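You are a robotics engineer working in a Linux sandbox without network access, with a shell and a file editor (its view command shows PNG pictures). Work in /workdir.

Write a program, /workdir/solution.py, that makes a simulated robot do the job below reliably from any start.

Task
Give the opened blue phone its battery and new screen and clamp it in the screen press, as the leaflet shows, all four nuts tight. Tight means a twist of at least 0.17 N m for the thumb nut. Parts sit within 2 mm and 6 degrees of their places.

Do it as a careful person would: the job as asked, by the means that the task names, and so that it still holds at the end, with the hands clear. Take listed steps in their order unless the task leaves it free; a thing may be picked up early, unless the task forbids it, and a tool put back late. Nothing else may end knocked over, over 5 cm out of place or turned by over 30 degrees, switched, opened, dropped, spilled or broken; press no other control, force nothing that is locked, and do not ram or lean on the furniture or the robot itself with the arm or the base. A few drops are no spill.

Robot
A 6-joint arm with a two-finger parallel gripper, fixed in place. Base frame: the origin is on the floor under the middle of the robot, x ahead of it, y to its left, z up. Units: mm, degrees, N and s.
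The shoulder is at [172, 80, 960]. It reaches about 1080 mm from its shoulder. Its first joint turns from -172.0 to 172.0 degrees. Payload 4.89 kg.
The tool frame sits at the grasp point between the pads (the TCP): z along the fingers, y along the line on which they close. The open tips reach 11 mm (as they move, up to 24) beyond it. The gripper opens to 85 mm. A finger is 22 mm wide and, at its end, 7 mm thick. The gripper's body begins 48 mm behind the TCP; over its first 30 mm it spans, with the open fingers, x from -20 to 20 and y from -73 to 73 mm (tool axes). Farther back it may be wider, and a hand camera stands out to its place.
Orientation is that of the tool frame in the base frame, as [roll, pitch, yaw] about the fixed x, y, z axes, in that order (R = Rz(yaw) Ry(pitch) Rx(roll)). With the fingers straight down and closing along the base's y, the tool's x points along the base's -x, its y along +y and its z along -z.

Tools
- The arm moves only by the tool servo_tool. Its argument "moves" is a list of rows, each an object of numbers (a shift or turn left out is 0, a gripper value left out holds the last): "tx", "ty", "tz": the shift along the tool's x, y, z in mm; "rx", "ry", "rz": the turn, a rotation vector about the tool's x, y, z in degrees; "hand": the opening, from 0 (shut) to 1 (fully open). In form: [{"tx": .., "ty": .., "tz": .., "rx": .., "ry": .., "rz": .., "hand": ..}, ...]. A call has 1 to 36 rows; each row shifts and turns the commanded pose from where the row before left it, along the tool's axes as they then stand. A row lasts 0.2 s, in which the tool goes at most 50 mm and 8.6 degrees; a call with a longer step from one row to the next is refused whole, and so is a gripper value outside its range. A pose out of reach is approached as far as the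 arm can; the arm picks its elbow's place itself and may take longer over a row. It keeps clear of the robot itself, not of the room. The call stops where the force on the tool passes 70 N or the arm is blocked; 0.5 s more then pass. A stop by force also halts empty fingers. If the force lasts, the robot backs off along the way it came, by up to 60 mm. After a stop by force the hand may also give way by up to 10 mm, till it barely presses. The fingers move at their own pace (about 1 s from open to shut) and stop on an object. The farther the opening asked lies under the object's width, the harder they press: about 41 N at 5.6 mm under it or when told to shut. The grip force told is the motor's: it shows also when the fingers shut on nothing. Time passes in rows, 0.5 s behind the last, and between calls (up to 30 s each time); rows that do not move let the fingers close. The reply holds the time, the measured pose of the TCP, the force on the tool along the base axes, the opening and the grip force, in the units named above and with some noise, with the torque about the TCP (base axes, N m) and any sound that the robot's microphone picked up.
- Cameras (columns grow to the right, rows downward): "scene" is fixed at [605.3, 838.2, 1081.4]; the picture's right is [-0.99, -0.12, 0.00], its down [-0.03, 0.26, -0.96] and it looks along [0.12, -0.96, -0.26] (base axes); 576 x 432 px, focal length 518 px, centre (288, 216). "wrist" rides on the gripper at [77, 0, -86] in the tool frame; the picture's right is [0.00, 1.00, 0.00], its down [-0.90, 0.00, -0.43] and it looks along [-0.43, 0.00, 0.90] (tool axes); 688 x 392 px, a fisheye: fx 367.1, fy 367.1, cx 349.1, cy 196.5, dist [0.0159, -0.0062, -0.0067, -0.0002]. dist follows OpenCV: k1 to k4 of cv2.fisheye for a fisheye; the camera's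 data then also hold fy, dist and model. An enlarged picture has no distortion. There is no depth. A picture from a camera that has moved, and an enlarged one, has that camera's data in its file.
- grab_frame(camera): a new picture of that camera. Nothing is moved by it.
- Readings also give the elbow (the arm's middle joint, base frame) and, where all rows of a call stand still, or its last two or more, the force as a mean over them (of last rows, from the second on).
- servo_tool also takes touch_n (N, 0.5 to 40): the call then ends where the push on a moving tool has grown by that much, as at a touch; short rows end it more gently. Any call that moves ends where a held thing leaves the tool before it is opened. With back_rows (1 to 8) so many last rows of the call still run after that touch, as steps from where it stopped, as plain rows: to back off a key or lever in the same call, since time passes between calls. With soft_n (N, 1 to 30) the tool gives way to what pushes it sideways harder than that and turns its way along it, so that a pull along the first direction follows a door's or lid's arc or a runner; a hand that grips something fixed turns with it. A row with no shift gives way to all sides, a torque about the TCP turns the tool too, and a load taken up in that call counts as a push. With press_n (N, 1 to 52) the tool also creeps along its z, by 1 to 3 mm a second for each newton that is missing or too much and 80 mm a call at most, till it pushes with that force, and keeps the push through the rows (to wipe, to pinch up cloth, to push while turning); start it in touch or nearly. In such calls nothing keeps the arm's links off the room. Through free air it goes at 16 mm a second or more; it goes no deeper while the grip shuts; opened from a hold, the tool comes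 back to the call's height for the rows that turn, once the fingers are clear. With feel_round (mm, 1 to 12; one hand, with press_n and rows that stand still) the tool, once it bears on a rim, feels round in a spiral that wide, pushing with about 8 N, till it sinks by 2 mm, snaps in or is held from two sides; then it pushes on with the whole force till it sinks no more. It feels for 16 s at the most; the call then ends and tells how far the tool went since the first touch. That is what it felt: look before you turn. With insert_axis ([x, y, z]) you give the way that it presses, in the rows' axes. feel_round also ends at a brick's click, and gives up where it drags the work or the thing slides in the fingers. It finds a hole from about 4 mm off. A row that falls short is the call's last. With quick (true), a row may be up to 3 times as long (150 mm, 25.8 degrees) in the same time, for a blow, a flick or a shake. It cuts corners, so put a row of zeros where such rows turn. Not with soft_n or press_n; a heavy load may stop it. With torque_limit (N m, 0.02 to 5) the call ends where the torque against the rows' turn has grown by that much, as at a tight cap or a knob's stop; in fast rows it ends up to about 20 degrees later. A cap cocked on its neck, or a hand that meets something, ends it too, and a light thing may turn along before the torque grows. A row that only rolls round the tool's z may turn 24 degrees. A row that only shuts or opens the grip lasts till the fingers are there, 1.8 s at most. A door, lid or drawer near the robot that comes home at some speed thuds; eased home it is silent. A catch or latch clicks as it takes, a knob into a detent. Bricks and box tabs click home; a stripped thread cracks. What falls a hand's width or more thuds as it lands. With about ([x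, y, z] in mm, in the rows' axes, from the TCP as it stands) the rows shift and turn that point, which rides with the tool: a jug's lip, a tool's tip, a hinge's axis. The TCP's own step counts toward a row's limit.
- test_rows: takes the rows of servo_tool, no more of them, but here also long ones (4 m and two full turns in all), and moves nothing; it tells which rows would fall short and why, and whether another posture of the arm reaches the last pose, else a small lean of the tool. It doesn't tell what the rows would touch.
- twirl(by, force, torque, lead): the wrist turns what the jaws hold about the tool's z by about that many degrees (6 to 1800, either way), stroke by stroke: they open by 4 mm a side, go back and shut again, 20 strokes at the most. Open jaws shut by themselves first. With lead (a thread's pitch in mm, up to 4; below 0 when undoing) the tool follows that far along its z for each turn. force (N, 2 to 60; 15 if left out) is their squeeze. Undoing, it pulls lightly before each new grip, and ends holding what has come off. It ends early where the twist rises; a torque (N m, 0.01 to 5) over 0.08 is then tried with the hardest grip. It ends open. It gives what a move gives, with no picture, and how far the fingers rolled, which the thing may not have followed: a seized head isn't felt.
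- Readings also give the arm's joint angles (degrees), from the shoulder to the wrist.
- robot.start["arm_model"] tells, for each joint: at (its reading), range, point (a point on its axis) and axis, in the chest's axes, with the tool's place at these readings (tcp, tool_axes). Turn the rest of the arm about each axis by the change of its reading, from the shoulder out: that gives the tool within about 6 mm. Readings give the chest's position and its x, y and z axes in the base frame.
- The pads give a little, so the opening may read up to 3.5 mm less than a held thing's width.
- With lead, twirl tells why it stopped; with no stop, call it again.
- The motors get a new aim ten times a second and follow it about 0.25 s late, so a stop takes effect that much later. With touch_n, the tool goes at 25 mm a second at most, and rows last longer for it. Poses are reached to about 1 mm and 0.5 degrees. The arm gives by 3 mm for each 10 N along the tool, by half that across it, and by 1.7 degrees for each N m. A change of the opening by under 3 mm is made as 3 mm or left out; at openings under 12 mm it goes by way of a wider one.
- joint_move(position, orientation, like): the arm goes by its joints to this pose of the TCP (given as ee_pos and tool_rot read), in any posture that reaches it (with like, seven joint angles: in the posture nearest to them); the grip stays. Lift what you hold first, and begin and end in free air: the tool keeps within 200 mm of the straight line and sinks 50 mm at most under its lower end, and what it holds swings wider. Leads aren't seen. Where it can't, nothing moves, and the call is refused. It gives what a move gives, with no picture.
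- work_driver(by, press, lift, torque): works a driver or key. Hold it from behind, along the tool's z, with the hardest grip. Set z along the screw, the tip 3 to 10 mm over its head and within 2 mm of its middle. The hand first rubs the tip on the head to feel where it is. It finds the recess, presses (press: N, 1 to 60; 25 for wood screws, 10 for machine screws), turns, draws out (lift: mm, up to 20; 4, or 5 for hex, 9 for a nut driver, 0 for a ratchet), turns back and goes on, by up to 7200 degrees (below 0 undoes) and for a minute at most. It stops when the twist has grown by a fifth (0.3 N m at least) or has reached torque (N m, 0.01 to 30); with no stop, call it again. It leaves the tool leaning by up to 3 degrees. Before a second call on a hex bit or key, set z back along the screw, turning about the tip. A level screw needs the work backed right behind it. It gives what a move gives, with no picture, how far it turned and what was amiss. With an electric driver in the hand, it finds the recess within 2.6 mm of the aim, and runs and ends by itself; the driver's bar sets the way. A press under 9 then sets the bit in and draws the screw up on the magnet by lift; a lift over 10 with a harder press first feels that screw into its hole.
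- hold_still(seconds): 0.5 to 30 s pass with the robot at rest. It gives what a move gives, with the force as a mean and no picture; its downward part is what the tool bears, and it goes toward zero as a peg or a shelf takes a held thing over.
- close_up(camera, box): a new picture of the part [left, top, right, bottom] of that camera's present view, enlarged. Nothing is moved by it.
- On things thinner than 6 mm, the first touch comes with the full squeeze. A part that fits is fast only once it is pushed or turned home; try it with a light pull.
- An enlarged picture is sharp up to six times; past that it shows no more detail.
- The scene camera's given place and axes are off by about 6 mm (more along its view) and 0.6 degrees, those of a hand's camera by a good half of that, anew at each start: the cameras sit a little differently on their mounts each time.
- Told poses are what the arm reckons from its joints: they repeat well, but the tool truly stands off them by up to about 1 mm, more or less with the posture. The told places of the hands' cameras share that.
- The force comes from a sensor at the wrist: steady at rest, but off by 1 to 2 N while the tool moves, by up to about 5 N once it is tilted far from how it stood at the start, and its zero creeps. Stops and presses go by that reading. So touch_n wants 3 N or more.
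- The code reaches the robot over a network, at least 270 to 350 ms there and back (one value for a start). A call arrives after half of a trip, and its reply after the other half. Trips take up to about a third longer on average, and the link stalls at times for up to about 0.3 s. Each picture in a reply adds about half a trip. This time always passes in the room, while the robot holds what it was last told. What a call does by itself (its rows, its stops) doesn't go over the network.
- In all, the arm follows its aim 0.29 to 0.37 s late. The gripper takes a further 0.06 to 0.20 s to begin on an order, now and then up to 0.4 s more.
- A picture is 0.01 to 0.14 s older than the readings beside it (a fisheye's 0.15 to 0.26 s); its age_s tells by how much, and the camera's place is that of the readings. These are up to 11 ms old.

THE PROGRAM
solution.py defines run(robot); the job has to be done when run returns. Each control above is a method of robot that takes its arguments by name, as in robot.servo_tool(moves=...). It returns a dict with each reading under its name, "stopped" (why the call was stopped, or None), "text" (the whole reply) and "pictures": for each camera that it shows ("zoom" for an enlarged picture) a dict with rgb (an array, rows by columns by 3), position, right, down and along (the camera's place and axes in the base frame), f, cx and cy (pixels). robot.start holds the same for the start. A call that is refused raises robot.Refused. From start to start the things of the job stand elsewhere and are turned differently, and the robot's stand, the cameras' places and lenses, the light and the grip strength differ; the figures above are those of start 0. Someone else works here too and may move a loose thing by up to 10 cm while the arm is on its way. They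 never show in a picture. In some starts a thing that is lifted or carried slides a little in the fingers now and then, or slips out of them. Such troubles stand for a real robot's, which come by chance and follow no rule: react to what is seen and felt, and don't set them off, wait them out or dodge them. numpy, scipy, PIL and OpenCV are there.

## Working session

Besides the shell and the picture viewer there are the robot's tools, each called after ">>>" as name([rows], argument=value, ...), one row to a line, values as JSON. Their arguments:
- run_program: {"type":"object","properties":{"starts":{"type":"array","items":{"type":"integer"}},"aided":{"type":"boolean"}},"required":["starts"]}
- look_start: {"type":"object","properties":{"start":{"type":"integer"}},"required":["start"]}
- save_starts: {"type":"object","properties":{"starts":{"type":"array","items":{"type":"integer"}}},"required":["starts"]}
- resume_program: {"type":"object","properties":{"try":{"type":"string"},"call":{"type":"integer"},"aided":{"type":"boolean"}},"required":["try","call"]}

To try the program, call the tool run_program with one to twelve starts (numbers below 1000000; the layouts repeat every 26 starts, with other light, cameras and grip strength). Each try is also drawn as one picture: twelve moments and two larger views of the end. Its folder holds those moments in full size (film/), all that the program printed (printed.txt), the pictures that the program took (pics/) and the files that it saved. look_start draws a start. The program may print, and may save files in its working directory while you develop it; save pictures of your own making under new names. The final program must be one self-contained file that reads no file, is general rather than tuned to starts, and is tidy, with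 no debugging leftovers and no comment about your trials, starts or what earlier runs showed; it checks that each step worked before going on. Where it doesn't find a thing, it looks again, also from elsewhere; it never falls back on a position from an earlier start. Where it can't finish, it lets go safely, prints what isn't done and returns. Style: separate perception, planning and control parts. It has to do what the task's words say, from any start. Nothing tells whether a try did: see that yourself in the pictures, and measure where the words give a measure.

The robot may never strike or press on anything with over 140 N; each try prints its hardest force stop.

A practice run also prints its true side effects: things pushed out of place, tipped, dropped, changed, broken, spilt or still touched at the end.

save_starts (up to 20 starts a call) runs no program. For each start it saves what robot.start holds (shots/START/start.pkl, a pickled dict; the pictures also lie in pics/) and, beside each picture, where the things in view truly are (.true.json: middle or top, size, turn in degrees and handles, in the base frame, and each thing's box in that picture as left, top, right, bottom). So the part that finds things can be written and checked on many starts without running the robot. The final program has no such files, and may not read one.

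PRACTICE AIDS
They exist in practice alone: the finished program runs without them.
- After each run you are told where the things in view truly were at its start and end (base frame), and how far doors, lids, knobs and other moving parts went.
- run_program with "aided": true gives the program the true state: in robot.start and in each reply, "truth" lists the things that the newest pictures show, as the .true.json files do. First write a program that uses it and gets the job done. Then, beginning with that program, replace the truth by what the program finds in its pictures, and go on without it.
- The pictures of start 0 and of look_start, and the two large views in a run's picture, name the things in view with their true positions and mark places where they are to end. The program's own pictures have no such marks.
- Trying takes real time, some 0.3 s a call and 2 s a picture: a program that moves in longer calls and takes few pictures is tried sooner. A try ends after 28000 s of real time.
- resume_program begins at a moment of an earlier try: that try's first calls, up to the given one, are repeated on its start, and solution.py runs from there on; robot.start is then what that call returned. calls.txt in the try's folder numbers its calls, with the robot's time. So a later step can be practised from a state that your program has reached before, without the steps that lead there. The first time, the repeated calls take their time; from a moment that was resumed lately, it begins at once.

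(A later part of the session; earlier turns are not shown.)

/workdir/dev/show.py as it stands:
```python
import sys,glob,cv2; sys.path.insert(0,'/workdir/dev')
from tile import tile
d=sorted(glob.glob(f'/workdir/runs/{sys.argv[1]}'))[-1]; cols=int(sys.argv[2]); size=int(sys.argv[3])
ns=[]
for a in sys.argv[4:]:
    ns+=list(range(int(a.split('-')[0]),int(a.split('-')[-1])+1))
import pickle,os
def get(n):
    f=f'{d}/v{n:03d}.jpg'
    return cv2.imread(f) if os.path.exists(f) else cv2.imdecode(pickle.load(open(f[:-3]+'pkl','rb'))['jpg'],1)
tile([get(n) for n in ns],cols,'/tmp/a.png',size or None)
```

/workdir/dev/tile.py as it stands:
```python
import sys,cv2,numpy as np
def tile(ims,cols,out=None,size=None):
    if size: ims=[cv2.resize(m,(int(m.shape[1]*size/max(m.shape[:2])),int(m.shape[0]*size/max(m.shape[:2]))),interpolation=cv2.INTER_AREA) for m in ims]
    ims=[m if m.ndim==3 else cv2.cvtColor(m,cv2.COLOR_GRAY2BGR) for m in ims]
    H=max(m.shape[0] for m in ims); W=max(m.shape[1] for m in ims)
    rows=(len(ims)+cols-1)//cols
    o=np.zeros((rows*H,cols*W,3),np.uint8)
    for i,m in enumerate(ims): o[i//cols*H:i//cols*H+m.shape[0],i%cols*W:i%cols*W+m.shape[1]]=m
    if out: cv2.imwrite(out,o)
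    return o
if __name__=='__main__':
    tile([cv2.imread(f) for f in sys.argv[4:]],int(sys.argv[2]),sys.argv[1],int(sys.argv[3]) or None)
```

>>> run_program(starts=[2,6,7,8,11,13,14,15,17,18,22,9], aided=true)

```text
start 2: the program ran to its end; ended at 666 s after 361 calls; force stops 0; side effects: none; picture: runs/018_start2/film.png
truly, at the start (base frame, mm): press base middle [783.0, -90.0, 775.0], turned -89.0 degrees; end stop middle [852.0, -385.0, 757.0], turned -170.0 degrees; end stop middle [1050.0, -275.0, 757.0], turned -102.0 degrees; thick pad middle [847.0, 59.0, 746.0], turned -97.0 degrees; top pad middle [617.0, -120.0, 746.0], turned -13.0 degrees; opened phone middle [826.0, 161.0, 746.0], turned -89.0 degrees; flat battery middle [644.0, 290.0, 756.0], turned -89.0 degrees; new screen middle [645.0, 204.0, 755.0], turned -89.0 degrees; press plate middle [857.0, 270.0, 746.0], turned 127.0 degrees; clamp bar middle [706.0, -264.0, 747.0], turned 80.0 degrees; clamp bar middle [954.0, -291.0, 747.0], turned 169.0 degrees; thumb nut middle [576.0, -217.0, 749.0], turned -24.0 degrees; thumb nut middle [864.0, -312.0, 749.0], turned 80.0 degrees; thumb nut middle [690.0, 91.0, 749.0], turned -93.0 degrees; thumb nut middle [811.0, -210.0, 749.0], turned -62.0 degrees
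truly, at the end (base frame, mm): press base middle [783.0, -90.0, 775.0], turned -89.0 degrees; end stop middle [718.0, -91.0, 771.0], turned 91.0 degrees; end stop middle [848.0, -89.0, 771.0], turned -89.0 degrees; thick pad middle [783.0, -90.0, 760.0], turned -89.0 degrees; top pad middle [783.0, -90.0, 777.0], turned 91.0 degrees; opened phone middle [783.0, -90.0, 768.0], turned -89.0 degrees; press plate middle [783.0, -90.0, 785.0], turned 91.0 degrees; clamp bar middle [815.0, -90.0, 794.0], turned 91.0 degrees; clamp bar middle [931.0, -325.0, 750.0], turned 159.0 degrees; thumb nut middle [576.0, -217.0, 749.0], turned -24.0 degrees; thumb nut middle [863.0, -312.0, 749.0], turned 80.0 degrees; thumb nut middle [690.0, 91.0, 749.0], turned -93.0 degrees; thumb nut middle [811.0, -210.0, 749.0], turned -62.0 degrees; lens arm middle [806.0, -528.0, 753.0], turned -90.0 degrees; ring lamp middle [801.0, -630.0, 751.0], turned -90.0 degrees; zoom lens middle [640.0, -554.0, 789.0], turned -90.0 degrees
CRASH action(*arguments):
       ~~~~~~^^^^^^^^^^^^
  File "solution.py", line 1127, in try_step
    self.inspect(thing)
    ~~~~~~~~~~~~^^^^^^^
  File "solution.py", line 955, in inspect
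    raise Trouble(f"the {thing.kind.name} is not where it was")
<run_path>.Trouble: the clamp bar is not where it was

start 6: the program ran to its end; ended at 1899 s after 626 calls; force stops 0; side effects: none; picture: runs/018_start6/film.png
truly, at the start (base frame, mm): press base middle [851.0, -138.0, 775.0], turned 89.0 degrees; end stop middle [820.0, -363.0, 757.0], turned -95.0 degrees; end stop middle [906.0, -278.0, 757.0], turned -72.0 degrees; thick pad middle [959.0, -10.0, 746.0], turned 117.0 degrees; top pad middle [803.0, 12.0, 746.0], turned -80.0 degrees; opened phone middle [960.0, 104.0, 746.0], turned -78.0 degrees; flat battery middle [747.0, 212.0, 756.0], turned -82.0 degrees; new screen middle [760.0, 127.0, 755.0], turned -82.0 degrees; press plate middle [934.0, 223.0, 746.0], turned 127.0 degrees; clamp bar middle [986.0, -217.0, 747.0], turned 87.0 degrees; clamp bar middle [1017.0, -434.0, 747.0], turned 71.0 degrees; thumb nut middle [883.0, -348.0, 749.0], turned -73.0 degrees; thumb nut middle [693.0, -207.0, 749.0], turned 69.0 degrees; thumb nut middle [731.0, -366.0, 749.0], turned 68.0 degrees; thumb nut middle [883.0, -424.0, 749.0], turned -141.0 degrees
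truly, at the end (base frame, mm): press base middle [850.0, -138.0, 775.0], turned 90.0 degrees; end stop middle [915.0, -139.0, 773.0], turned -91.0 degrees; end stop middle [784.0, -137.0, 772.0], turned 89.0 degrees; thick pad middle [849.0, -138.0, 760.0], turned 89.0 degrees; top pad middle [851.0, -138.0, 777.0], turned -91.0 degrees; opened phone middle [849.0, -138.0, 768.0], turned 89.0 degrees; press plate middle [850.0, -138.0, 785.0], turned 89.0 degrees; clamp bar middle [818.0, -138.0, 794.0], turned -91.0 degrees; clamp bar middle [881.0, -138.0, 794.0], turned 90.0 degrees; thumb nut middle [817.0, -183.0, 806.0], turned -149.0 degrees; thumb nut middle [818.0, -93.0, 806.0], turned 49.0 degrees; thumb nut middle [881.0, -183.0, 806.0], turned 50.0 degrees; thumb nut middle [882.0, -93.0, 806.0], turned -169.0 degrees; leaflet middle [1184.0, -95.0, 875.0], turned -90.0 degrees; parts board middle [754.0, 164.0, 748.0], turned -82.0 degrees

start 7: the program ran to its end; ended at 491 s after 248 calls; force stops 0; side effects: sp bed is still touched; picture: runs/018_start7/film.png
truly, at the start (base frame, mm): press base middle [552.0, -548.0, 775.0], turned -136.0 degrees; end stop middle [663.0, -640.0, 757.0], turned 176.0 degrees; end stop middle [375.0, -839.0, 757.0], turned -47.0 degrees; thick pad middle [674.0, -497.0, 746.0], turned -145.0 degrees; top pad middle [547.0, -378.0, 746.0], turned -134.0 degrees; opened phone middle [765.0, -436.0, 746.0], turned -136.0 degrees; flat battery middle [683.0, -226.0, 756.0], turned -119.0 degrees; new screen middle [642.0, -301.0, 755.0], turned -119.0 degrees; press plate middle [848.0, -372.0, 746.0], turned -150.0 degrees; clamp bar middle [396.0, -443.0, 747.0], turned 7.0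 degrees; clamp bar middle [306.0, -557.0, 747.0], turned -145.0 degrees; thumb nut middle [402.0, -642.0, 749.0], turned 162.0 degrees; thumb nut middle [551.0, -707.0, 749.0], turned -101.0 degrees; thumb nut middle [358.0, -716.0, 749.0], turned -80.0 degrees; thumb nut middle [467.0, -684.0, 749.0], turned 34.0 degrees
truly, at the end (base frame, mm): press base middle [552.0, -548.0, 775.0], turned -136.0 degrees; end stop middle [507.0, -502.0, 771.0], turned 45.0 degrees; end stop middle [598.0, -595.0, 771.0], turned -136.0 degrees; thick pad middle [556.0, -551.0, 777.0], turned -136.0 degrees; top pad middle [547.0, -378.0, 746.0], turned -134.0 degrees; opened phone middle [765.0, -436.0, 746.0], turned -136.0 degrees; flat battery middle [683.0, -226.0, 756.0], turned -119.0 degrees; new screen middle [642.0, -301.0, 755.0], turned -119.0 degrees; press plate middle [848.0, -372.0, 746.0], turned -150.0 degrees; clamp bar middle [396.0, -443.0, 747.0], turned 7.0 degrees; clamp bar middle [306.0, -557.0, 747.0], turned -145.0 degrees; thumb nut middle [402.0, -642.0, 749.0], turned 162.0 degrees; thumb nut middle [551.0, -707.0, 749.0], turned -101.0 degrees; thumb nut middle [358.0, -716.0, 749.0], turned -80.0 degrees; thumb nut middle [467.0, -684.0, 749.0], turned 34.0 degrees; parts board middle [660.0, -268.0, 748.0], turned -119.0 degrees
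CRASH rget().raised(THREAD_START if thing.kind is NUT else 0))
    ~~~~~~~~~~~~~~^^^^^^^^^^^^^^^^^^^^^^^^^^^^^^^^^^^^^^^^^^^^^^^^^^^^^^^^^^^
  File "solution.py", line 1066, in push_home
    raise Trouble(f"the {self.held[0].kind.name} does not go home")
<run_path>.Trouble: the thick pad does not go home

start 8: the program ran to its end; ended at 387 s after 201 calls; force stops 0; side effects: none; picture: runs/018_start8/film.png
truly, at the start (base frame, mm): press base middle [876.0, -162.0, 775.0], turned -95.0 degrees; end stop middle [698.0, -254.0, 757.0], turned 147.0 degrees; end stop middle [713.0, -383.0, 757.0], turned -106.0 degrees; thick pad middle [966.0, -33.0, 746.0], turned 102.0 degrees; top pad middle [696.0, -32.0, 746.0], turned -95.0 degrees; opened phone middle [930.0, 63.0, 746.0], turned -90.0 degrees; flat battery middle [753.0, 160.0, 756.0], turned -85.0 degrees; new screen middle [759.0, 74.0, 755.0], turned -85.0 degrees; press plate middle [968.0, 142.0, 746.0], turned -88.0 degrees; clamp bar middle [873.0, -314.0, 747.0], turned -102.0 degrees; clamp bar middle [960.0, -360.0, 747.0], turned 68.0 degrees; thumb nut middle [797.0, -496.0, 748.0], turned -173.0 degrees; thumb nut middle [781.0, -268.0, 749.0], turned -131.0 degrees; thumb nut middle [714.0, -179.0, 749.0], turned 40.0 degrees; thumb nut middle [883.0, -406.0, 749.0], turned -91.0 degrees; parts board middle [756.0, 112.0, 748.0], turned -85.0 degrees
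truly, at the end (base frame, mm): press base middle [876.0, -162.0, 775.0], turned -95.0 degrees; end stop middle [811.0, -157.0, 771.0], turned 85.0 degrees; end stop middle [941.0, -168.0, 771.0], turned -95.0 degrees; thick pad middle [966.0, -33.0, 746.0], turned 102.0 degrees; top pad middle [696.0, -32.0, 746.0], turned -95.0 degrees; opened phone middle [930.0, 63.0, 746.0], turned -90.0 degrees; flat battery middle [753.0, 160.0, 756.0], turned -85.0 degrees; new screen middle [759.0, 74.0, 755.0], turned -85.0 degrees; press plate middle [968.0, 142.0, 746.0], turned -88.0 degrees; clamp bar middle [873.0, -314.0, 747.0], turned -102.0 degrees; clamp bar middle [960.0, -360.0, 747.0], turned 68.0 degrees; thumb nut middle [797.0, -496.0, 748.0], turned -173.0 degrees; thumb nut middle [781.0, -268.0, 749.0], turned -131.0 degrees; thumb nut middle [714.0, -179.0, 749.0], turned 40.0 degrees; thumb nut middle [883.0, -406.0, 749.0], turned -91.0 degrees; leaflet middle [1182.0, -148.0, 875.0], turned -84.0 degrees
CRASH ~~~~~~^^^^^^^^^^^^
  File "solution.py", line 1130, in try_step
    self.pick(thing, way[0])
    ~~~~~~~~~^^^^^^^^^^^^^^^
  File "solution.py", line 984, in pick
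    raise Trouble(f"the fingers met something beside the {kind.name}")
<run_path>.Trouble: the fingers met something beside the thick pad

start 11: the program ran to its end; ended at 365 s after 185 calls; force stops 0; side effects: none; picture: runs/018_start11/film.png
truly, at the start (base frame, mm): press base middle [838.0, -201.0, 775.0], turned -90.0 degrees; end stop middle [1033.0, -382.0, 757.0], turned 89.0 degrees; end stop middle [818.0, -394.0, 757.0], turned -7.0 degrees; thick pad middle [978.0, -88.0, 746.0], turned -89.0 degrees; top pad middle [781.0, -80.0, 746.0], turned -91.0 degrees; opened phone middle [938.0, 9.0, 746.0], turned 82.0 degrees; flat battery middle [733.0, 111.0, 756.0], turned -76.0 degrees; new screen middle [753.0, 28.0, 755.0], turned -76.0 degrees; press plate middle [996.0, 96.0, 746.0], turned 89.0 degrees; clamp bar middle [797.0, -528.0, 747.0], turned 98.0 degrees; clamp bar middle [703.0, -339.0, 747.0], turned -82.0 degrees; thumb nut middle [926.0, -324.0, 749.0], turned -51.0 degrees; thumb nut middle [736.0, -447.0, 749.0], turned 127.0 degrees; thumb nut middle [778.0, -319.0, 749.0], turned -42.0 degrees; thumb nut middle [1034.0, -206.0, 749.0], turned -77.0 degrees
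truly, at the end (base frame, mm): press base middle [838.0, -201.0, 775.0], turned -90.0 degrees; end stop middle [903.0, -201.0, 771.0], turned -91.0 degrees; end stop middle [773.0, -201.0, 771.0], turned 89.0 degrees; thick pad middle [752.0, -290.0, 766.0], turned -89.0 degrees; top pad middle [781.0, -80.0, 746.0], turned -91.0 degrees; opened phone middle [938.0, 9.0, 746.0], turned 82.0 degrees; flat battery middle [733.0, 111.0, 756.0], turned -76.0 degrees; new screen middle [753.0, 28.0, 755.0], turned -76.0 degrees; press plate middle [996.0, 96.0, 746.0], turned 89.0 degrees; clamp bar middle [797.0, -528.0, 747.0], turned 98.0 degrees; clamp bar middle [703.0, -339.0, 747.0], turned -82.0 degrees; thumb nut middle [926.0, -324.0, 749.0], turned -51.0 degrees; thumb nut middle [736.0, -447.0, 749.0], turned 127.0 degrees; thumb nut middle [1034.0, -206.0, 749.0], turned -77.0 degrees; parts board middle [744.0, 65.0, 748.0], turned -76.0 degrees; zoom lens middle [740.0, -704.0, 789.0], turned -90.0 degrees
CRASH action(*arguments):
       ~~~~~~^^^^^^^^^^^^
  File "solution.py", line 1127, in try_step
    self.inspect(thing)
    ~~~~~~~~~~~~^^^^^^^
  File "solution.py", line 955, in inspect
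    raise Trouble(f"the {thing.kind.name} is not where it was")
<run_path>.Trouble: the thick pad is not where it was

start 13: the program ran to its end; ended at 1312 s after 495 calls; force stops 0; side effects: none; picture: runs/018_start13/film.png
truly, at the start (base frame, mm): press base middle [808.0, -216.0, 775.0], turned 67.0 degrees; end stop middle [633.0, -201.0, 757.0], turned -35.0 degrees; end stop middle [631.0, -310.0, 757.0], turned -179.0 degrees; thick pad middle [831.0, -76.0, 746.0], turned -88.0 degrees; top pad middle [612.0, -95.0, 746.0], turned -91.0 degrees; opened phone middle [828.0, 10.0, 746.0], turned -93.0 degrees; flat battery middle [669.0, 136.0, 756.0], turned -95.0 degrees; new screen middle [661.0, 50.0, 755.0], turned -95.0 degrees; press plate middle [1017.0, 86.0, 746.0], turned 67.0 degrees; clamp bar middle [664.0, -463.0, 747.0], turned -79.0 degrees; clamp bar middle [876.0, -361.0, 747.0], turned -179.0 degrees; thumb nut middle [898.0, -489.0, 749.0], turned 112.0 degrees; thumb nut middle [780.0, -396.0, 749.0], turned 81.0 degrees; thumb nut middle [821.0, -531.0, 749.0], turned 151.0 degrees; thumb nut middle [602.0, -491.0, 749.0], turned -78.0 degrees; zoom lens middle [640.0, -704.0, 789.0], turned -90.0 degrees
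truly, at the end (base frame, mm): press base middle [808.0, -216.0, 775.0], turned 67.0 degrees; end stop middle [868.0, -242.0, 771.0], turned -113.0 degrees; end stop middle [748.0, -190.0, 771.0], turned 67.0 degrees; thick pad middle [809.0, -216.0, 760.0], turned -114.0 degrees; top pad middle [809.0, -216.0, 777.0], turned -113.0 degrees; opened phone middle [809.0, -215.0, 768.0], turned 67.0 degrees; press plate middle [808.0, -216.0, 785.0], turned 67.0 degrees; clamp bar middle [779.0, -204.0, 794.0], turned -113.0 degrees; clamp bar middle [837.0, -228.0, 794.0], turned 67.0 degrees; thumb nut middle [855.0, -187.0, 806.0], turned 58.0 degrees; thumb nut middle [820.0, -270.0, 806.0], turned 73.0 degrees; thumb nut middle [761.0, -245.0, 806.0], turned 136.0 degrees; thumb nut middle [797.0, -162.0, 806.0], turned -106.0 degrees; leaflet middle [1075.0, -212.0, 875.0], turned -91.0 degrees; parts board middle [664.0, 88.0, 748.0], turned -95.0 degrees; burnt heater middle [845.0, 235.0, 780.0], turned -90.0 degrees

start 14: the program ran to its end; ended at 1501 s after 593 calls; force stops 0; side effects: sp stop1 does not stay where it was left; picture: runs/018_start14/film.png
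truly, at the start (base frame, mm): press base middle [824.0, -152.0, 775.0], turned -90.0 degrees; end stop middle [869.0, -282.0, 757.0], turned -104.0 degrees; end stop middle [811.0, -483.0, 757.0], turned 17.0 degrees; thick pad middle [938.0, -34.0, 746.0], turned 81.0 degrees; top pad middle [658.0, -99.0, 746.0], turned -158.0 degrees; opened phone middle [905.0, 76.0, 746.0], turned -90.0 degrees; flat battery middle [714.0, 161.0, 756.0], turned -94.0 degrees; new screen middle [707.0, 75.0, 755.0], turned -94.0 degrees; press plate middle [877.0, 185.0, 746.0], turned -112.0 degrees; clamp bar middle [650.0, -299.0, 747.0], turned -35.0 degrees; clamp bar middle [1031.0, -390.0, 747.0], turned 85.0 degrees; thumb nut middle [882.0, -432.0, 749.0], turned -41.0 degrees; thumb nut middle [938.0, -413.0, 749.0], turned 91.0 degrees; thumb nut middle [783.0, -416.0, 749.0], turned 48.0 degrees; thumb nut middle [653.0, -392.0, 749.0], turned -60.0 degrees
truly, at the end (base frame, mm): press base middle [819.0, -138.0, 775.0], turned -86.0 degrees; end stop middle [751.0, -145.0, 779.0], turned 96.0 degrees; end stop middle [886.0, -135.0, 777.0], turned -87.0 degrees; thick pad middle [820.0, -137.0, 760.0], turned 92.0 degrees; top pad middle [817.0, -140.0, 777.0], turned -86.0 degrees; opened phone middle [820.0, -139.0, 768.0], turned -87.0 degrees; press plate middle [816.0, -140.0, 785.0], turned -84.0 degrees; clamp bar middle [851.0, -137.0, 794.0], turned -86.0 degrees; clamp bar middle [788.0, -140.0, 794.0], turned 94.0 degrees; thumb nut middle [848.0, -91.0, 806.0], turned 173.0 degrees; thumb nut middle [791.0, -185.0, 806.0], turned -176.0 degrees; thumb nut middle [785.0, -96.0, 806.0], turned 76.0 degrees; thumb nut middle [854.0, -181.0,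 806.0], turned -55.0 degrees; parts board middle [710.0, 113.0, 748.0], turned -94.0 degrees; leaflet middle [1163.0, -63.0, 875.0], turned -80.0 degrees; burnt heater middle [895.0, 285.0, 780.0], turned -90.0 degrees
CRASH s):
       ~~~~~~^^^^^^^^^^^^
  File "solution.py", line 1180, in tighten
    self.turn_nut(nut, torque)
    ~~~~~~~~~~~~~^^^^^^^^^^^^^
  File "solution.py", line 1169, in turn_nut
    raise Trouble("the fingers met something beside a nut")
<run_path>.Trouble: the fingers met something beside a nut

start 15: the program ran to its end; ended at 467 s after 238 calls; force stops 0; side effects: sp bed is still touched; picture: runs/018_start15/film.png
truly, at the start (base frame, mm): press base middle [858.0, -194.0, 775.0], turned -88.0 degrees; end stop middle [922.0, -387.0, 757.0], turned 44.0 degrees; end stop middle [680.0, -458.0, 757.0], turned 41.0 degrees; thick pad middle [843.0, -77.0, 746.0], turned -91.0 degrees; top pad middle [671.0, -162.0, 746.0], turned -89.0 degrees; opened phone middle [859.0, 30.0, 746.0], turned -77.0 degrees; flat battery middle [673.0, 98.0, 756.0], turned -84.0 degrees; new screen middle [682.0, 13.0, 755.0], turned -84.0 degrees; press plate middle [1003.0, 96.0, 746.0], turned -84.0 degrees; clamp bar middle [731.0, -367.0, 747.0], turned 36.0 degrees; clamp bar middle [683.0, -534.0, 747.0], turned 163.0 degrees; thumb nut middle [648.0, -342.0, 749.0], turned 101.0 degrees; thumb nut middle [673.0, -298.0, 749.0], turned -85.0 degrees; thumb nut middle [964.0, -320.0, 749.0], turned -25.0 degrees; thumb nut middle [956.0, -449.0, 749.0], turned 2.0 degrees; parts board middle [678.0, 51.0, 748.0], turned -84.0 degrees
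truly, at the end (base frame, mm): press base middle [858.0, -194.0, 775.0], turned -88.0 degrees; end stop middle [923.0, -192.0, 771.0], turned -88.0 degrees; end stop middle [793.0, -197.0, 771.0], turned 92.0 degrees; thick pad middle [862.0, -194.0, 777.0], turned -88.0 degrees; top pad middle [671.0, -162.0, 746.0], turned -89.0 degrees; opened phone middle [859.0, 30.0, 746.0], turned -77.0 degrees; flat battery middle [673.0, 98.0, 756.0], turned -84.0 degrees; new screen middle [682.0, 13.0, 755.0], turned -84.0 degrees; press plate middle [1003.0, 96.0, 746.0], turned -84.0 degrees; clamp bar middle [731.0, -367.0, 747.0], turned 36.0 degrees; clamp bar middle [683.0, -534.0, 747.0], turned 163.0 degrees; thumb nut middle [648.0, -342.0, 749.0], turned 101.0 degrees; thumb nut middle [673.0, -298.0, 749.0], turned -85.0 degrees; thumb nut middle [956.0, -449.0, 749.0], turned 2.0 degrees; leaflet middle [1143.0, -211.0, 875.0], turned -94.0 degrees; parts board middle [678.0, 51.0, 748.0], turned -84.0 degrees
CRASH rget().raised(THREAD_START if thing.kind is NUT else 0))
    ~~~~~~~~~~~~~~^^^^^^^^^^^^^^^^^^^^^^^^^^^^^^^^^^^^^^^^^^^^^^^^^^^^^^^^^^^
  File "solution.py", line 1066, in push_home
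    raise Trouble(f"the {self.held[0].kind.name} does not go home")
<run_path>.Trouble: the thick pad does not go home

start 17: the program ran to its end; ended at 1401 s after 614 calls; force stops 0; side effects: sp nut0 is still touched; picture: runs/018_start17/film.png
truly, at the start (base frame, mm): press base middle [840.0, 104.0, 775.0], turned 92.0 degrees; end stop middle [735.0, -138.0, 757.0], turned 151.0 degrees; end stop middle [754.0, -231.0, 757.0], turned 66.0 degrees; thick pad middle [878.0, 225.0, 746.0], turned -86.0 degrees; top pad middle [626.0, 185.0, 746.0], turned -87.0 degrees; opened phone middle [793.0, 314.0, 746.0], turned -89.0 degrees; flat battery middle [626.0, 416.0, 756.0], turned -92.0 degrees; new screen middle [623.0, 330.0, 755.0], turned -92.0 degrees; press plate middle [847.0, 406.0, 746.0], turned -80.0 degrees; clamp bar middle [891.0, -203.0, 747.0], turned -127.0 degrees; clamp bar middle [608.0, -199.0, 747.0], turned 37.0 degrees; thumb nut middle [720.0, 242.0, 749.0], turned 76.0 degrees; thumb nut middle [598.0, -43.0, 749.0], turned 11.0 degrees; thumb nut middle [683.0, 32.0, 749.0], turned -76.0 degrees; thumb nut middle [697.0, 90.0, 749.0], turned 88.0 degrees
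truly, at the end (base frame, mm): press base middle [837.0, 107.0, 775.0], turned 95.0 degrees; end stop middle [902.0, 113.0, 772.0], turned -85.0 degrees; end stop middle [772.0, 102.0, 771.0], turned 96.0 degrees; thick pad middle [837.0, 107.0, 760.0], turned -85.0 degrees; top pad middle [838.0, 108.0, 777.0], turned -85.0 degrees; opened phone middle [838.0, 107.0, 768.0], turned 95.0 degrees; press plate middle [838.0, 107.0, 785.0], turned -85.0 degrees; clamp bar middle [868.0, 109.0, 794.0], turned 95.0 degrees; clamp bar middle [806.0, 105.0, 794.0], turned -85.0 degrees; thumb nut middle [865.0, 155.0, 806.0], turned -165.0 degrees; thumb nut middle [801.0, 149.0, 806.0], turned -52.0 degrees; thumb nut middle [873.0, 65.0, 806.0], turned -65.0 degrees; thumb nut middle [809.0, 59.0, 807.0], turned -101.0 degrees; leaflet middle [1061.0, 217.0, 875.0], turned -91.0 degrees; parts board middle [624.0, 368.0, 748.0], turned -92.0 degrees; burnt heater middle [845.0, 535.0, 780.0], turned -90.0 degrees
CRASH s):
       ~~~~~~^^^^^^^^^^^^
  File "solution.py", line 1180, in tighten
    self.turn_nut(nut, torque)
    ~~~~~~~~~~~~~^^^^^^^^^^^^^
  File "solution.py", line 1169, in turn_nut
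    raise Trouble("the fingers met something beside a nut")
<run_path>.Trouble: the fingers met something beside a nut

start 18: the program ran to its end; ended at 1395 s after 543 calls; force stops 0; side effects: none; picture: runs/018_start18/film.png
truly, at the start (base frame, mm): press base middle [900.0, -112.0, 775.0], turned -89.0 degrees; end stop middle [951.0, -233.0, 757.0], turned 17.0 degrees; end stop middle [1006.0, -379.0, 757.0], turned 118.0 degrees; thick pad middle [947.0, 34.0, 746.0], turned -92.0 degrees; top pad middle [703.0, -47.0, 746.0], turned -167.0 degrees; opened phone middle [916.0, 114.0, 746.0], turned -87.0 degrees; flat battery middle [759.0, 185.0, 756.0], turned -87.0 degrees; new screen middle [763.0, 100.0, 755.0], turned -87.0 degrees; press plate middle [980.0, 223.0, 746.0], turned 126.0 degrees; clamp bar middle [826.0, -348.0, 747.0], turned 92.0 degrees; clamp bar middle [695.0, -296.0, 747.0], turned -128.0 degrees; thumb nut middle [825.0, -9.0, 749.0], turned 111.0 degrees; thumb nut middle [768.0, -277.0, 749.0], turned 66.0 degrees; thumb nut middle [1046.0, -34.0, 749.0], turned 2.0 degrees; thumb nut middle [983.0, -298.0, 749.0], turned 98.0 degrees
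truly, at the end (base frame, mm): press base middle [899.0, -112.0, 775.0], turned -89.0 degrees; end stop middle [835.0, -113.0, 771.0], turned 91.0 degrees; end stop middle [965.0, -111.0, 771.0], turned -89.0 degrees; thick pad middle [899.0, -111.0, 760.0], turned -89.0 degrees; top pad middle [900.0, -112.0, 777.0], turned -89.0 degrees; opened phone middle [900.0, -112.0, 768.0], turned -89.0 degrees; press plate middle [900.0, -112.0, 785.0], turned 91.0 degrees; clamp bar middle [868.0, -112.0, 794.0], turned 91.0 degrees; clamp bar middle [931.0, -112.0, 794.0], turned 91.0 degrees; thumb nut middle [866.0, -68.0, 806.0], turned 81.0 degrees; thumb nut middle [932.0, -156.0, 806.0], turned 49.0 degrees; thumb nut middle [868.0, -158.0, 806.0], turned -49.0 degrees; thumb nut middle [930.0, -66.0, 806.0], turned 86.0 degrees; leaflet middle [1201.0, -7.0, 875.0], turned -97.0 degrees; parts board middle [761.0, 137.0, 748.0], turned -87.0 degrees; burnt heater middle [945.0, 335.0, 780.0], turned -90.0 degrees

start 22: the program ran to its end; ended at 1405 s after 548 calls; force stops 0; side effects: none; picture: runs/018_start22/film.png
truly, at the start (base frame, mm): press base middle [830.0, -105.0, 775.0], turned -90.0 degrees; end stop middle [978.0, -130.0, 757.0], turned -4.0 degrees; end stop middle [981.0, -395.0, 757.0], turned -94.0 degrees; thick pad middle [871.0, 10.0, 746.0], turned -83.0 degrees; top pad middle [708.0, 12.0, 746.0], turned 88.0 degrees; opened phone middle [885.0, 99.0, 746.0], turned -91.0 degrees; flat battery middle [722.0, 226.0, 756.0], turned -103.0 degrees; new screen middle [703.0, 142.0, 755.0], turned -103.0 degrees; press plate middle [979.0, 203.0, 746.0], turned -101.0 degrees; clamp bar middle [873.0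, -437.0, 747.0], turned 155.0 degrees; clamp bar middle [919.0, -258.0, 747.0], turned 66.0 degrees; thumb nut middle [669.0, -183.0, 749.0], turned -126.0 degrees; thumb nut middle [719.0, -242.0, 749.0], turned -25.0 degrees; thumb nut middle [652.0, -344.0, 749.0], turned 11.0 degrees; thumb nut middle [900.0, -354.0, 749.0], turned -35.0 degrees; parts board middle [711.0, 179.0, 748.0], turned -103.0 degrees
truly, at the end (base frame, mm): press base middle [830.0, -105.0, 775.0], turned -90.0 degrees; end stop middle [765.0, -105.0, 771.0], turned 90.0 degrees; end stop middle [895.0, -105.0, 771.0], turned -90.0 degrees; thick pad middle [829.0, -105.0, 760.0], turned -90.0 degrees; top pad middle [830.0, -105.0, 777.0], turned 90.0 degrees; opened phone middle [830.0, -105.0, 768.0], turned -90.0 degrees; press plate middle [829.0, -105.0, 785.0], turned -90.0 degrees; clamp bar middle [798.0, -106.0, 794.0], turned 90.0 degrees; clamp bar middle [862.0, -106.0, 794.0], turned 90.0 degrees; thumb nut middle [862.0, -150.0, 806.0], turned 167.0 degrees; thumb nut middle [862.0, -60.0, 806.0], turned -1.0 degrees; thumb nut middle [798.0, -60.0, 806.0], turned 9.0 degrees; thumb nut middle [798.0, -150.0, 806.0], turned -106.0 degrees; leaflet middle [1174.0, -140.0, 875.0], turned -77.0 degrees; parts board middle [711.0, 179.0, 748.0], turned -103.0 degrees

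start 9: the program ran to its end; ended at 1492 s after 601 calls; force stops 0; side effects: sp nut0 is still touched; picture: runs/018_start9/film.png
truly, at the start (base frame, mm): press base middle [853.0, -94.0, 775.0], turned 3.0 degrees; end stop middle [856.0, -346.0, 757.0], turned -40.0 degrees; end stop middle [976.0, -229.0, 757.0], turned 47.0 degrees; thick pad middle [882.0, 69.0, 746.0], turned -86.0 degrees; top pad middle [665.0, -117.0, 746.0], turned 4.0 degrees; opened phone middle [869.0, 158.0, 746.0], turned -96.0 degrees; flat battery middle [683.0, 162.0, 756.0], turned -86.0 degrees; new screen middle [689.0, 76.0, 755.0], turned -86.0 degrees; press plate middle [945.0, 271.0, 746.0], turned -180.0 degrees; clamp bar middle [659.0, -352.0, 747.0], turned 14.0 degrees; clamp bar middle [759.0, -362.0, 747.0], turned 72.0 degrees; thumb nut middle [795.0, -238.0, 749.0], turned -112.0 degrees; thumb nut middle [658.0, -223.0, 749.0], turned -175.0 degrees; thumb nut middle [972.0, -111.0, 749.0], turned -141.0 degrees; thumb nut middle [939.0, -310.0, 749.0], turned 27.0 degrees; parts board middle [687.0, 114.0, 748.0], turned -86.0 degrees
truly, at the end (base frame, mm): press base middle [846.0, -91.0, 775.0], turned -1.0 degrees; end stop middle [844.0, -156.0, 772.0], turned 178.0 degrees; end stop middle [849.0, -25.0, 774.0], turned -1.0 degrees; thick pad middle [847.0, -91.0, 760.0], turned 178.0 degrees; top pad middle [847.0, -91.0, 777.0], turned -3.0 degrees; opened phone middle [846.0, -91.0, 768.0], turned -2.0 degrees; press plate middle [846.0, -90.0, 785.0], turned -3.0 degrees; clamp bar middle [848.0, -60.0, 794.0], turned -2.0 degrees; clamp bar middle [846.0, -122.0, 794.0], turned 178.0 degrees; thumb nut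 middle [800.0, -122.0, 806.0], turned -172.0 degrees; thumb nut middle [892.0, -60.0, 806.0], turned 171.0 degrees; thumb nut middle [802.0, -58.0, 806.0], turned -176.0 degrees; thumb nut middle [890.0, -124.0, 807.0], turned -23.0 degrees; parts board middle [687.0, 114.0, 748.0], turned -86.0 degrees; leaflet middle [1154.0, 47.0, 875.0], turned -89.0 degrees; lens arm middle [856.0, -528.0, 753.0], turned -90.0 degrees
CRASH s):
       ~~~~~~^^^^^^^^^^^^
  File "solution.py", line 1180, in tighten
    self.turn_nut(nut, torque)
    ~~~~~~~~~~~~~^^^^^^^^^^^^^
  File "solution.py", line 1169, in turn_nut
    raise Trouble("the fingers met something beside a nut")
<run_path>.Trouble: the fingers met something beside a nut
```

```bash
cd /workdir && grep -n -A60 -m1 twirl runs/018_start22/log.txt | cut -c1-330 | head -40; echo; grep -B2 -A40 -m1 twirl runs/018_start9/log.txt | cut -c1-250 | head -50
```

```text
280:[1145s] twirl 0.05 the twist at the wrist rose to the torque asked for [-0.16, -0.11, 0.03] clock: 1144.8 {'fingers rolled': 257.0, 'strokes': 4}
281-[1165s]   ! stopped: the twist at the wrist rose to the torque asked for
282-[1165s] twirl 0.05 the twist at the wrist rose to the torque asked for [-0.1, -0.09, 0.01] clock: 1164.8 {'fingers rolled': 0.0, 'strokes': 2}
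283-[1189s]   ! stopped: the twist at the wrist rose to the torque asked for
284-[1189s] twirl 0.05 the twist at the wrist rose to the torque asked for [-0.18, -0.15, 0.01] clock: 1189.0 {'fingers rolled': 132.0, 'strokes': 3}
285-[1228s]   ! stopped: the twist at the wrist rose to the torque asked for
286-[1228s] twirl 0.05 the twist at the wrist rose to the torque asked for [-0.2, -0.14, 0.01] clock: 1228.3 {'fingers rolled': 231.0, 'strokes': 4}
287-[1249s]   ! stopped: the twist at the wrist rose to the torque asked for
288-[1249s] twirl 0.25 the twist at the wrist rose to the torque asked for [-0.16, -0.09, 0.03] clock: 1249.0 {'fingers rolled': 7.0, 'strokes': 2}
289-[1273s]   ! stopped: the twist at the wrist rose to the torque asked for
290-[1273s] twirl 0.25 the twist at the wrist rose to the torque asked for [-0.16, -0.13, 0.03] clock: 1272.9 {'fingers rolled': 131.0, 'strokes': 3}
291-[1297s]   ! stopped: the twist at the wrist rose to the torque asked for
292-[1297s] twirl 0.25 the twist at the wrist rose to the torque asked for [-0.18, -0.1, 0.02] clock: 1297.4 {'fingers rolled': 46.0, 'strokes': 2}
293-[1317s]   ! stopped: the twist at the wrist rose to the torque asked for
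294-[1317s] twirl 0.25 the twist at the wrist rose to the torque asked for [-0.17, -0.13, 0.02] clock: 1317.2 {'fingers rolled': 7.0, 'strokes': 2}
295-[1338s]   ! stopped: the twist at the wrist rose to the torque asked for
296-[1338s] twirl 0.25 the twist at the wrist rose to the torque asked for [-0.2, -0.1, 0.02] clock: 1337.8 {'fingers rolled': 19.0, 'strokes': 2}
297-[1358s]   ! stopped: the twist at the wrist rose to the torque asked for
298-[1358s] twirl 0.25 the twist at the wrist rose to the torque asked for [-0.21, -0.11, 0.03] clock: 1358.3 {'fingers rolled': 7.0, 'strokes': 2}
299-[1382s]   ! stopped: the twist at the wrist rose to the torque asked for
300-[1382s] twirl 0.25 the twist at the wrist rose to the torque asked for [-0.2, -0.16, 0.02] clock: 1381.8 {'fingers rolled': 53.0, 'strokes': 2}
301-[1402s]   ! stopped: the twist at the wrist rose to the torque asked for
302-[1402s] twirl 0.25 the twist at the wrist rose to the torque asked for [-0.22, -0.12, 0.02] clock: 1402.0 {'fingers rolled': 16.0, 'strokes': 2}

[1029s] v94 see thumb nut <899.75 -123.68 813.33 r 0.0 0.0 yaw 33.38> 0.83 <0.03 -0.04 0.00 r 0.0 0.0 yaw 0.00>
[1068s]   ! stopped: the twist at the wrist rose to the torque asked for
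[1068s] twirl 0.05 the twist at the wrist rose to the torque asked for [-0.04, 0.08, 0.0] clock: 1067.5 {'fingers rolled': 212.0, 'strokes': 4}
[1101s]   ! stopped: the twist at the wrist rose to the torque asked for
[1101s] twirl 0.05 the twist at the wrist rose to the torque asked for [-0.03, 0.06, 0.02] clock: 1100.6 {'fingers rolled': 192.0, 'strokes': 4}
[1134s]   ! stopped: the twist at the wrist rose to the torque asked for
[1134s] twirl 0.05 the twist at the wrist rose to the torque asked for [-0.06, 0.04, 0.01] clock: 1134.0 {'fingers rolled': 212.0, 'strokes': 4}
[1154s]   ! stopped: the twist at the wrist rose to the torque asked for
[1154s] twirl 0.05 the twist at the wrist rose to the torque asked for [0.06, 0.03, 0.0] clock: 1153.7 {'fingers rolled': 14.0, 'strokes': 2}
[1221s] twirl 0.25 None [-0.02, 0.04, 0.0] clock: 1221.3 {'fingers rolled': 320.0, 'strokes': 7}
[1262s]   ! stopped: the twist at the wrist rose to the torque asked for
[1262s] twirl 0.25 the twist at the wrist rose to the torque asked for [0.0, -0.02, -0.02] clock: 1261.5 {'fingers rolled': 251.0, 'strokes': 6}
[1284s]   ! stopped: the twist at the wrist rose to the torque asked for
[1284s] twirl 0.25 the twist at the wrist rose to the torque asked for [0.05, 0.1, 0.0] clock: 1284.2 {'fingers rolled': 42.0, 'strokes': 2}
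[1290s]   ! stopped in row 10: the force on the tool changed by as much as was asked; the commanded pose now lies on the row's line, as far along as the tool got
[1290s] TROUBLE the fingers met something beside a nut
[1298s] stock end stop [844.0, -156.0, 772.0] 178.0 2
[1298s] stock end stop [849.0, -25.0, 774.0] -1.0 5
[1298s] stock thick pad [847.0, -91.0, 760.0] 178.0 0
[1298s] stock top pad [847.0, -91.0, 777.0] -3.0 0
[1298s] stock opened phone [846.0, -91.0, 768.0] -2.0 0
[1298s] stock flat battery [846.0, -101.0, 768.0] -2.0 0
[1298s] stock new screen [846.0, -91.0, 772.0] -1.0 0
[1298s] stock press plate [846.0, -90.0, 785.0] -3.0 0
[1298s] stock clamp bar [846.0, -122.0, 794.0] 178.0 1
[1298s] stock thumb nut [800.0, -122.0, 806.0] -174.0 0
[1298s] stock thumb nut [802.0, -58.0, 806.0] -176.0 0
[1298s] stock thumb nut [890.0, -124.0, 807.0] -23.0 0
[1319s]   ! stopped in row 10: the force on the tool changed by as much as was asked; the commanded pose now lies on the row's line, as far along as the tool got
[1319s] TROUBLE the fingers met something beside a nut
[1327s] stock end stop [844.0, -156.0, 772.0] 178.0 2
[1327s] stock end stop [849.0, -25.0, 774.0] -1.0 5
[1327s] stock thick pad [847.0, -91.0, 760.0] 178.0 0
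[1327s] stock top pad [847.0, -91.0, 777.0] -3.0 0
[1327s] stock opened phone [846.0, -91.0, 768.0] -2.0 0
[1327s] stock flat battery [846.0, -101.0, 768.0] -2.0 0
[1327s] stock new screen [846.0, -91.0, 772.0] -1.0 0
[1327s] stock press plate [846.0, -90.0, 785.0] -3.0 0
[1327s] stock clamp bar [846.0, -122.0, 794.0] 178.0 1
[1327s] stock thumb nut [800.0, -122.0, 806.0] -173.0 0
[1327s] stock thumb nut [802.0, -58.0, 806.0] -176.0 0
[1327s] stock thumb nut [890.0, -124.0, 807.0] -23.0 0
[1348s]   ! stopped in row 10: the force on the tool changed by as much as was asked; the commanded pose now lies on the row's line, as far along as the tool got
```

```bash
cd /workdir && for s in 7 8 11 15; do echo == $s; grep -v '  ! ' runs/018_start$s/log.txt | grep -A22 -m1 'see thick' | cut -c1-200; done
```

```text
== 7
[132s] v16 see thick pad <672.99 -497.82 749.59 r -0.0 -0.0 yaw -144.62> 0.98 <1.29 0.09 0.18 r 0.0 0.0 yaw 0.38>
[132s] plan fit thick pad (89.99999999999999, array([0., 0., 0.])) [ 0.   0.  13.2] 6 0
[139s] v17 see thick pad <672.98 -497.73 749.77 r -0.0 -0.0 yaw -144.57> 0.97 <-0.04 -0.08 0.18 r 0.0 0.0 yaw 0.04>
[144s] gripped 56.1 21.3 [-0.8  0.5  0.9]
[148s] v18 see thick pad <551.38 -548.57 829.65 r -0.3 0.6 yaw -135.62> 0.57 <-0.00 -0.33 -0.02 r -0.3 0.0 yaw -0.02>
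[148s] v18 see thick pad <548.19 -545.23 827.56 r 2.3 -5.7 yaw -135.58> 0.7 <-0.07 -4.94 -2.13 r 5.1 0.0 yaw 0.02>
[148s] v18 see press base <551.47 -548.14 755.48 r -0.0 -0.0 yaw -135.65> 0.96 <-0.19 -0.26 0.10 r 0.0 0.0 yaw -0.01>
[151s] v19 see thick pad <551.08 -547.55 798.46 r -0.0 -0.6 yaw -135.57> 0.7 <-0.08 -0.50 0.04 r 0.3 0.0 yaw 0.01>
[151s] v19 see press base <551.24 -548.09 755.42 r -0.0 -0.0 yaw -135.64> 0.95 <0.12 -0.19 -0.06 r 0.0 0.0 yaw 0.01>
[160s] caught <0.63 0.11 -13.09 r 0.1 -0.5 yaw 0.12> [-0.1 -0.9  0.9]
[164s] caught <2.37 0.44 -12.63 r 0.0 0.1 yaw 0.12> [ 1.3 -0.4  1.6]
[165s] TROUBLE the thick pad does not go home
[170s] v20 see thick pad <657.71 -469.93 828.22 r 0.4 -0.2 yaw -125.65> 0.05 <-0.04 0.46 0.02 r 0.1 0.0 yaw 0.01>
[170s] v20 see thick pad <660.77 -472.42 826.09 r 8.1 -15.4 yaw -125.56> 0.78 <0.21 4.40 -2.11 r 14.0 -0.0 yaw 0.10>
[181s] v21 see thick pad <658.22 -469.61 749.62 r -0.0 -0.0 yaw -125.46> 0.98 <-0.01 0.60 0.21 r 0.0 0.0 yaw 0.31>
[181s] plan fit thick pad (89.99999999999999, array([0., 0., 0.])) [ 0.   0.  13.2] 8 0
[188s] v22 see thick pad <658.27 -469.75 749.84 r -0.0 -0.0 yaw -125.45> 0.98 <0.09 0.13 0.22 r 0.0 0.0 yaw 0.00>
[193s] gripped 56.1 21.0 [-0.2  0.   3.1]
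[196s] v23 see thick pad <550.66 -547.56 829.11 r -0.3 0.6 yaw -135.68> 0.56 <-0.01 -0.27 -0.03 r -0.5 -0.0 yaw 0.02>
[196s] v23 see thick pad <548.09 -544.92 826.80 r 2.0 -5.2 yaw -135.73> 0.72 <-0.02 -3.95 -2.34 r 4.4 -0.0 yaw -0.02>
[196s] v23 see press base <551.48 -548.12 755.10 r -0.0 -0.0 yaw -136.03> 0.94 <-0.15 0.18 -0.31 r 0.0 0.0 yaw -0.39>
[200s] v24 see thick pad <550.78 -547.65 798.07 r 0.1 -0.3 yaw -135.78> 0.71 <-0.06 -0.34 0.01 r 0.3 0.0 yaw 0.08>
[200s] v24 see press base <551.34 -547.95 755.23 r -0.0 -0.0 yaw -135.65> 0.95 <-0.02 -0.21 0.13 r 0.0 0.0 yaw 0.38>
== 8
[128s] v16 see thick pad <966.41 -33.13 738.70 r 0.0 0.0 yaw 101.45> 0.99 <-0.22 -0.37 0.19 r 0.0 0.0 yaw -0.55>
[128s] plan fit thick pad (-89.99999999999999, array([0., 0., 0.])) [ 0.   0.  13.2] 8 0
[134s] v17 see thick pad <966.19 -33.60 738.83 r 0.0 0.0 yaw 101.43> 0.97 <-0.41 0.31 0.13 r 0.0 0.0 yaw -0.03>
[137s] TROUBLE the fingers met something beside the thick pad
[146s] stock thick pad [966.0, -33.0, 746.0] 102.0 0
[146s] stock top pad [696.0, -32.0, 746.0] -95.0 0
[146s] stock opened phone [930.0, 63.0, 746.0] -90.0 0
[146s] stock flat battery [753.0, 160.0, 756.0] -85.0 0
[146s] stock new screen [759.0, 74.0, 755.0] -85.0 0
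[146s] stock press plate [968.0, 142.0, 746.0] -88.0 0
[146s] stock clamp bar [873.0, -314.0, 747.0] -102.0 0
[146s] stock clamp bar [960.0, -360.0, 747.0] 68.0 0
[146s] stock thumb nut [797.0, -496.0, 748.0] -173.0 10
[146s] stock thumb nut [781.0, -268.0, 749.0] -131.0 0
[146s] stock thumb nut [714.0, -179.0, 749.0] 40.0 0
[146s] stock thumb nut [883.0, -406.0, 749.0] -91.0 0
[163s] v18 see thick pad <966.31 -33.49 738.67 r 0.0 0.0 yaw 101.42> 0.99 <-0.54 -0.20 0.16 r 0.0 0.0 yaw -0.58>
[163s] plan fit thick pad (-89.99999999999999, array([0., 0., 0.])) [ 0.   0.  13.2] 8 0
[170s] v19 see thick pad <966.46 -33.51 738.88 r 0.0 0.0 yaw 101.43> 0.97 <-0.05 -0.15 0.21 r 0.0 0.0 yaw 0.01>
[173s] TROUBLE the fingers met something beside the thick pad
[181s] stock thick pad [966.0, -33.0, 746.0] 102.0 0
[181s] stock top pad [696.0, -32.0, 746.0] -95.0 0
[181s] stock opened phone [930.0, 63.0, 746.0] -90.0 0
== 11
[176s] v19 see thick pad <977.73 -88.47 750.75 r 0.0 0.0 yaw -89.23> 0.98 <0.46 -0.27 0.13 r 0.0 0.0 yaw -0.23>
[176s] plan park thick pad (89.99999999999999, array([ 0., -4.,  0.])) [-0.   -1.34 13.21] 8 0 <854.33 -378.94 750.62 r -0.0 -0.0 yaw -109.23>
[183s] v20 see thick pad <977.65 -88.30 750.79 r 0.0 0.0 yaw -89.26> 0.98 <-0.17 -0.08 0.04 r 0.0 0.0 yaw -0.03>
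[188s] gripped 56.8 14.4 [0.4 0.4 0.9]
[192s] v21 see thick pad <855.43 -379.07 829.89 r 0.2 -0.1 yaw -109.12> 0.2 <-0.01 0.51 -0.00 r -0.0 0.0 yaw -0.03>
[192s] v21 see thick pad <855.19 -378.76 824.90 r 0.9 -1.0 yaw -109.14> 0.84 <-0.21 0.17 -5.00 r 0.9 0.0 yaw -0.04>
[202s] v22 see thick pad <854.26 -378.92 750.72 r -0.0 -0.0 yaw -109.34> 0.99 <0.00 -0.08 0.10 r 0.0 0.0 yaw -0.11>
[202s] plan fit thick pad (89.99999999999999, array([0., 0., 0.])) [ 0.   0.  13.2] 8 0
[208s] v23 see thick pad <854.31 -378.68 750.74 r -0.0 -0.0 yaw -109.33> 0.97 <-0.24 -0.03 0.02 r 0.0 0.0 yaw 0.01>
[213s] gripped 56.8 14.2 [1.2 0.2 1. ]
[216s] v24 see thick pad <838.39 -199.97 831.14 r 0.5 0.1 yaw -90.59> 0.25 <0.05 0.18 -0.00 r 0.1 -0.0 yaw 0.01>
[216s] v24 see thick pad <833.90 -199.80 827.73 r 2.6 -2.1 yaw -90.67> 0.71 <-0.05 -4.31 -3.40 r 2.8 0.0 yaw -0.07>
[216s] v24 see press base <837.93 -200.98 756.58 r -0.0 -0.0 yaw -90.42> 0.96 <1.02 -0.07 0.05 r 0.0 0.0 yaw 0.09>
[219s] TROUBLE the part slipped out of the fingers
[227s] stock thick pad [838.0, -202.0, 760.0] -90.0 0
[227s] stock top pad [781.0, -80.0, 746.0] -91.0 0
[227s] stock opened phone [938.0, 9.0, 746.0] 82.0 0
[227s] stock flat battery [733.0, 111.0, 756.0] -76.0 0
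[227s] stock new screen [753.0, 28.0, 755.0] -76.0 0
[227s] stock press plate [996.0, 96.0, 746.0] 89.0 0
[227s] stock clamp bar [797.0, -528.0, 747.0] 98.0 0
[227s] stock clamp bar [703.0, -339.0, 747.0] -82.0 0
[227s] stock thumb nut [926.0, -324.0, 749.0] -51.0 0
== 15
[173s] v19 see thick pad <843.25 -76.92 750.81 r -0.0 -0.0 yaw -91.01> 0.98 <-0.08 0.24 0.28 r 0.0 0.0 yaw -0.01>
[173s] plan fit thick pad (89.99999999999999, array([0., 0., 0.])) [ 0.   0.  13.2] 6 1.5
[179s] v20 see thick pad <843.28 -76.95 750.76 r -0.0 -0.0 yaw -91.01> 0.98 <0.02 0.03 -0.05 r 0.0 0.0 yaw 0.00>
[184s] gripped 56.4 20.5 [-0.7  0.1  3.7]
[187s] v21 see thick pad <857.15 -193.84 830.83 r -0.6 0.1 yaw -88.23> 0.58 <0.05 0.14 -0.03 r -0.4 0.0 yaw -0.06>
[187s] v21 see thick pad <852.74 -193.80 828.47 r 3.8 -4.1 yaw -88.24> 0.68 <-0.14 -4.26 -2.39 r 5.1 0.0 yaw -0.07>
[187s] v21 see press base <857.16 -194.47 756.58 r 0.0 0.0 yaw -88.09> 0.96 <0.46 -0.19 -0.20 r 0.0 0.0 yaw -0.00>
[191s] v22 see thick pad <857.03 -194.65 799.86 r -0.5 0.6 yaw -88.26> 0.73 <-0.10 0.33 -0.04 r -0.3 0.0 yaw -0.00>
[191s] v22 see press base <857.44 -194.47 756.52 r 0.0 0.0 yaw -88.10> 0.95 <0.00 0.28 -0.06 r 0.0 0.0 yaw -0.01>
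[200s] caught <0.96 0.37 -12.64 r 0.0 -0.2 yaw 0.07> [0.  0.4 2.1]
[203s] caught <1.58 -0.31 -12.58 r 0.0 0.0 yaw -0.03> [-0.4  0.1  1.2]
[204s] TROUBLE the thick pad does not go home
[209s] v23 see thick pad <877.02 -324.54 828.11 r -0.3 -0.0 yaw -95.77> 0.07 <-0.08 -0.33 0.01 r 0.0 0.0 yaw 0.04>
[209s] v23 see thick pad <879.28 -324.78 823.49 r 7.7 -8.8 yaw -95.70> 0.45 <-0.08 1.96 -4.61 r 10.5 0.0 yaw 0.11>
[221s] v24 see thick pad <869.29 -316.21 750.64 r -0.0 -0.0 yaw -96.85> 0.63 <-7.93 -9.43 0.10 r 0.0 0.0 yaw -0.77>
[221s] TROUBLE the thick pad is not where it was
[229s] stock thick pad [855.0, -314.0, 746.0] -96.0 0
[229s] stock top pad [671.0, -162.0, 746.0] -89.0 0
[229s] stock opened phone [859.0, 30.0, 746.0] -77.0 0
[229s] stock flat battery [673.0, 98.0, 756.0] -84.0 0
[229s] stock new screen [682.0, 13.0, 755.0] -84.0 0
[229s] stock press plate [1003.0, 96.0, 746.0] -84.0 0
[229s] stock clamp bar [731.0, -367.0, 747.0] 36.0 0
```

```bash
cd /workdir && python dev/show.py 018_start7 2 800 17-20 && cp /tmp/a.png /tmp/b.png && python dev/show.py 018_start11 2 800 20 21 23 24
```

```text
(no output)
```

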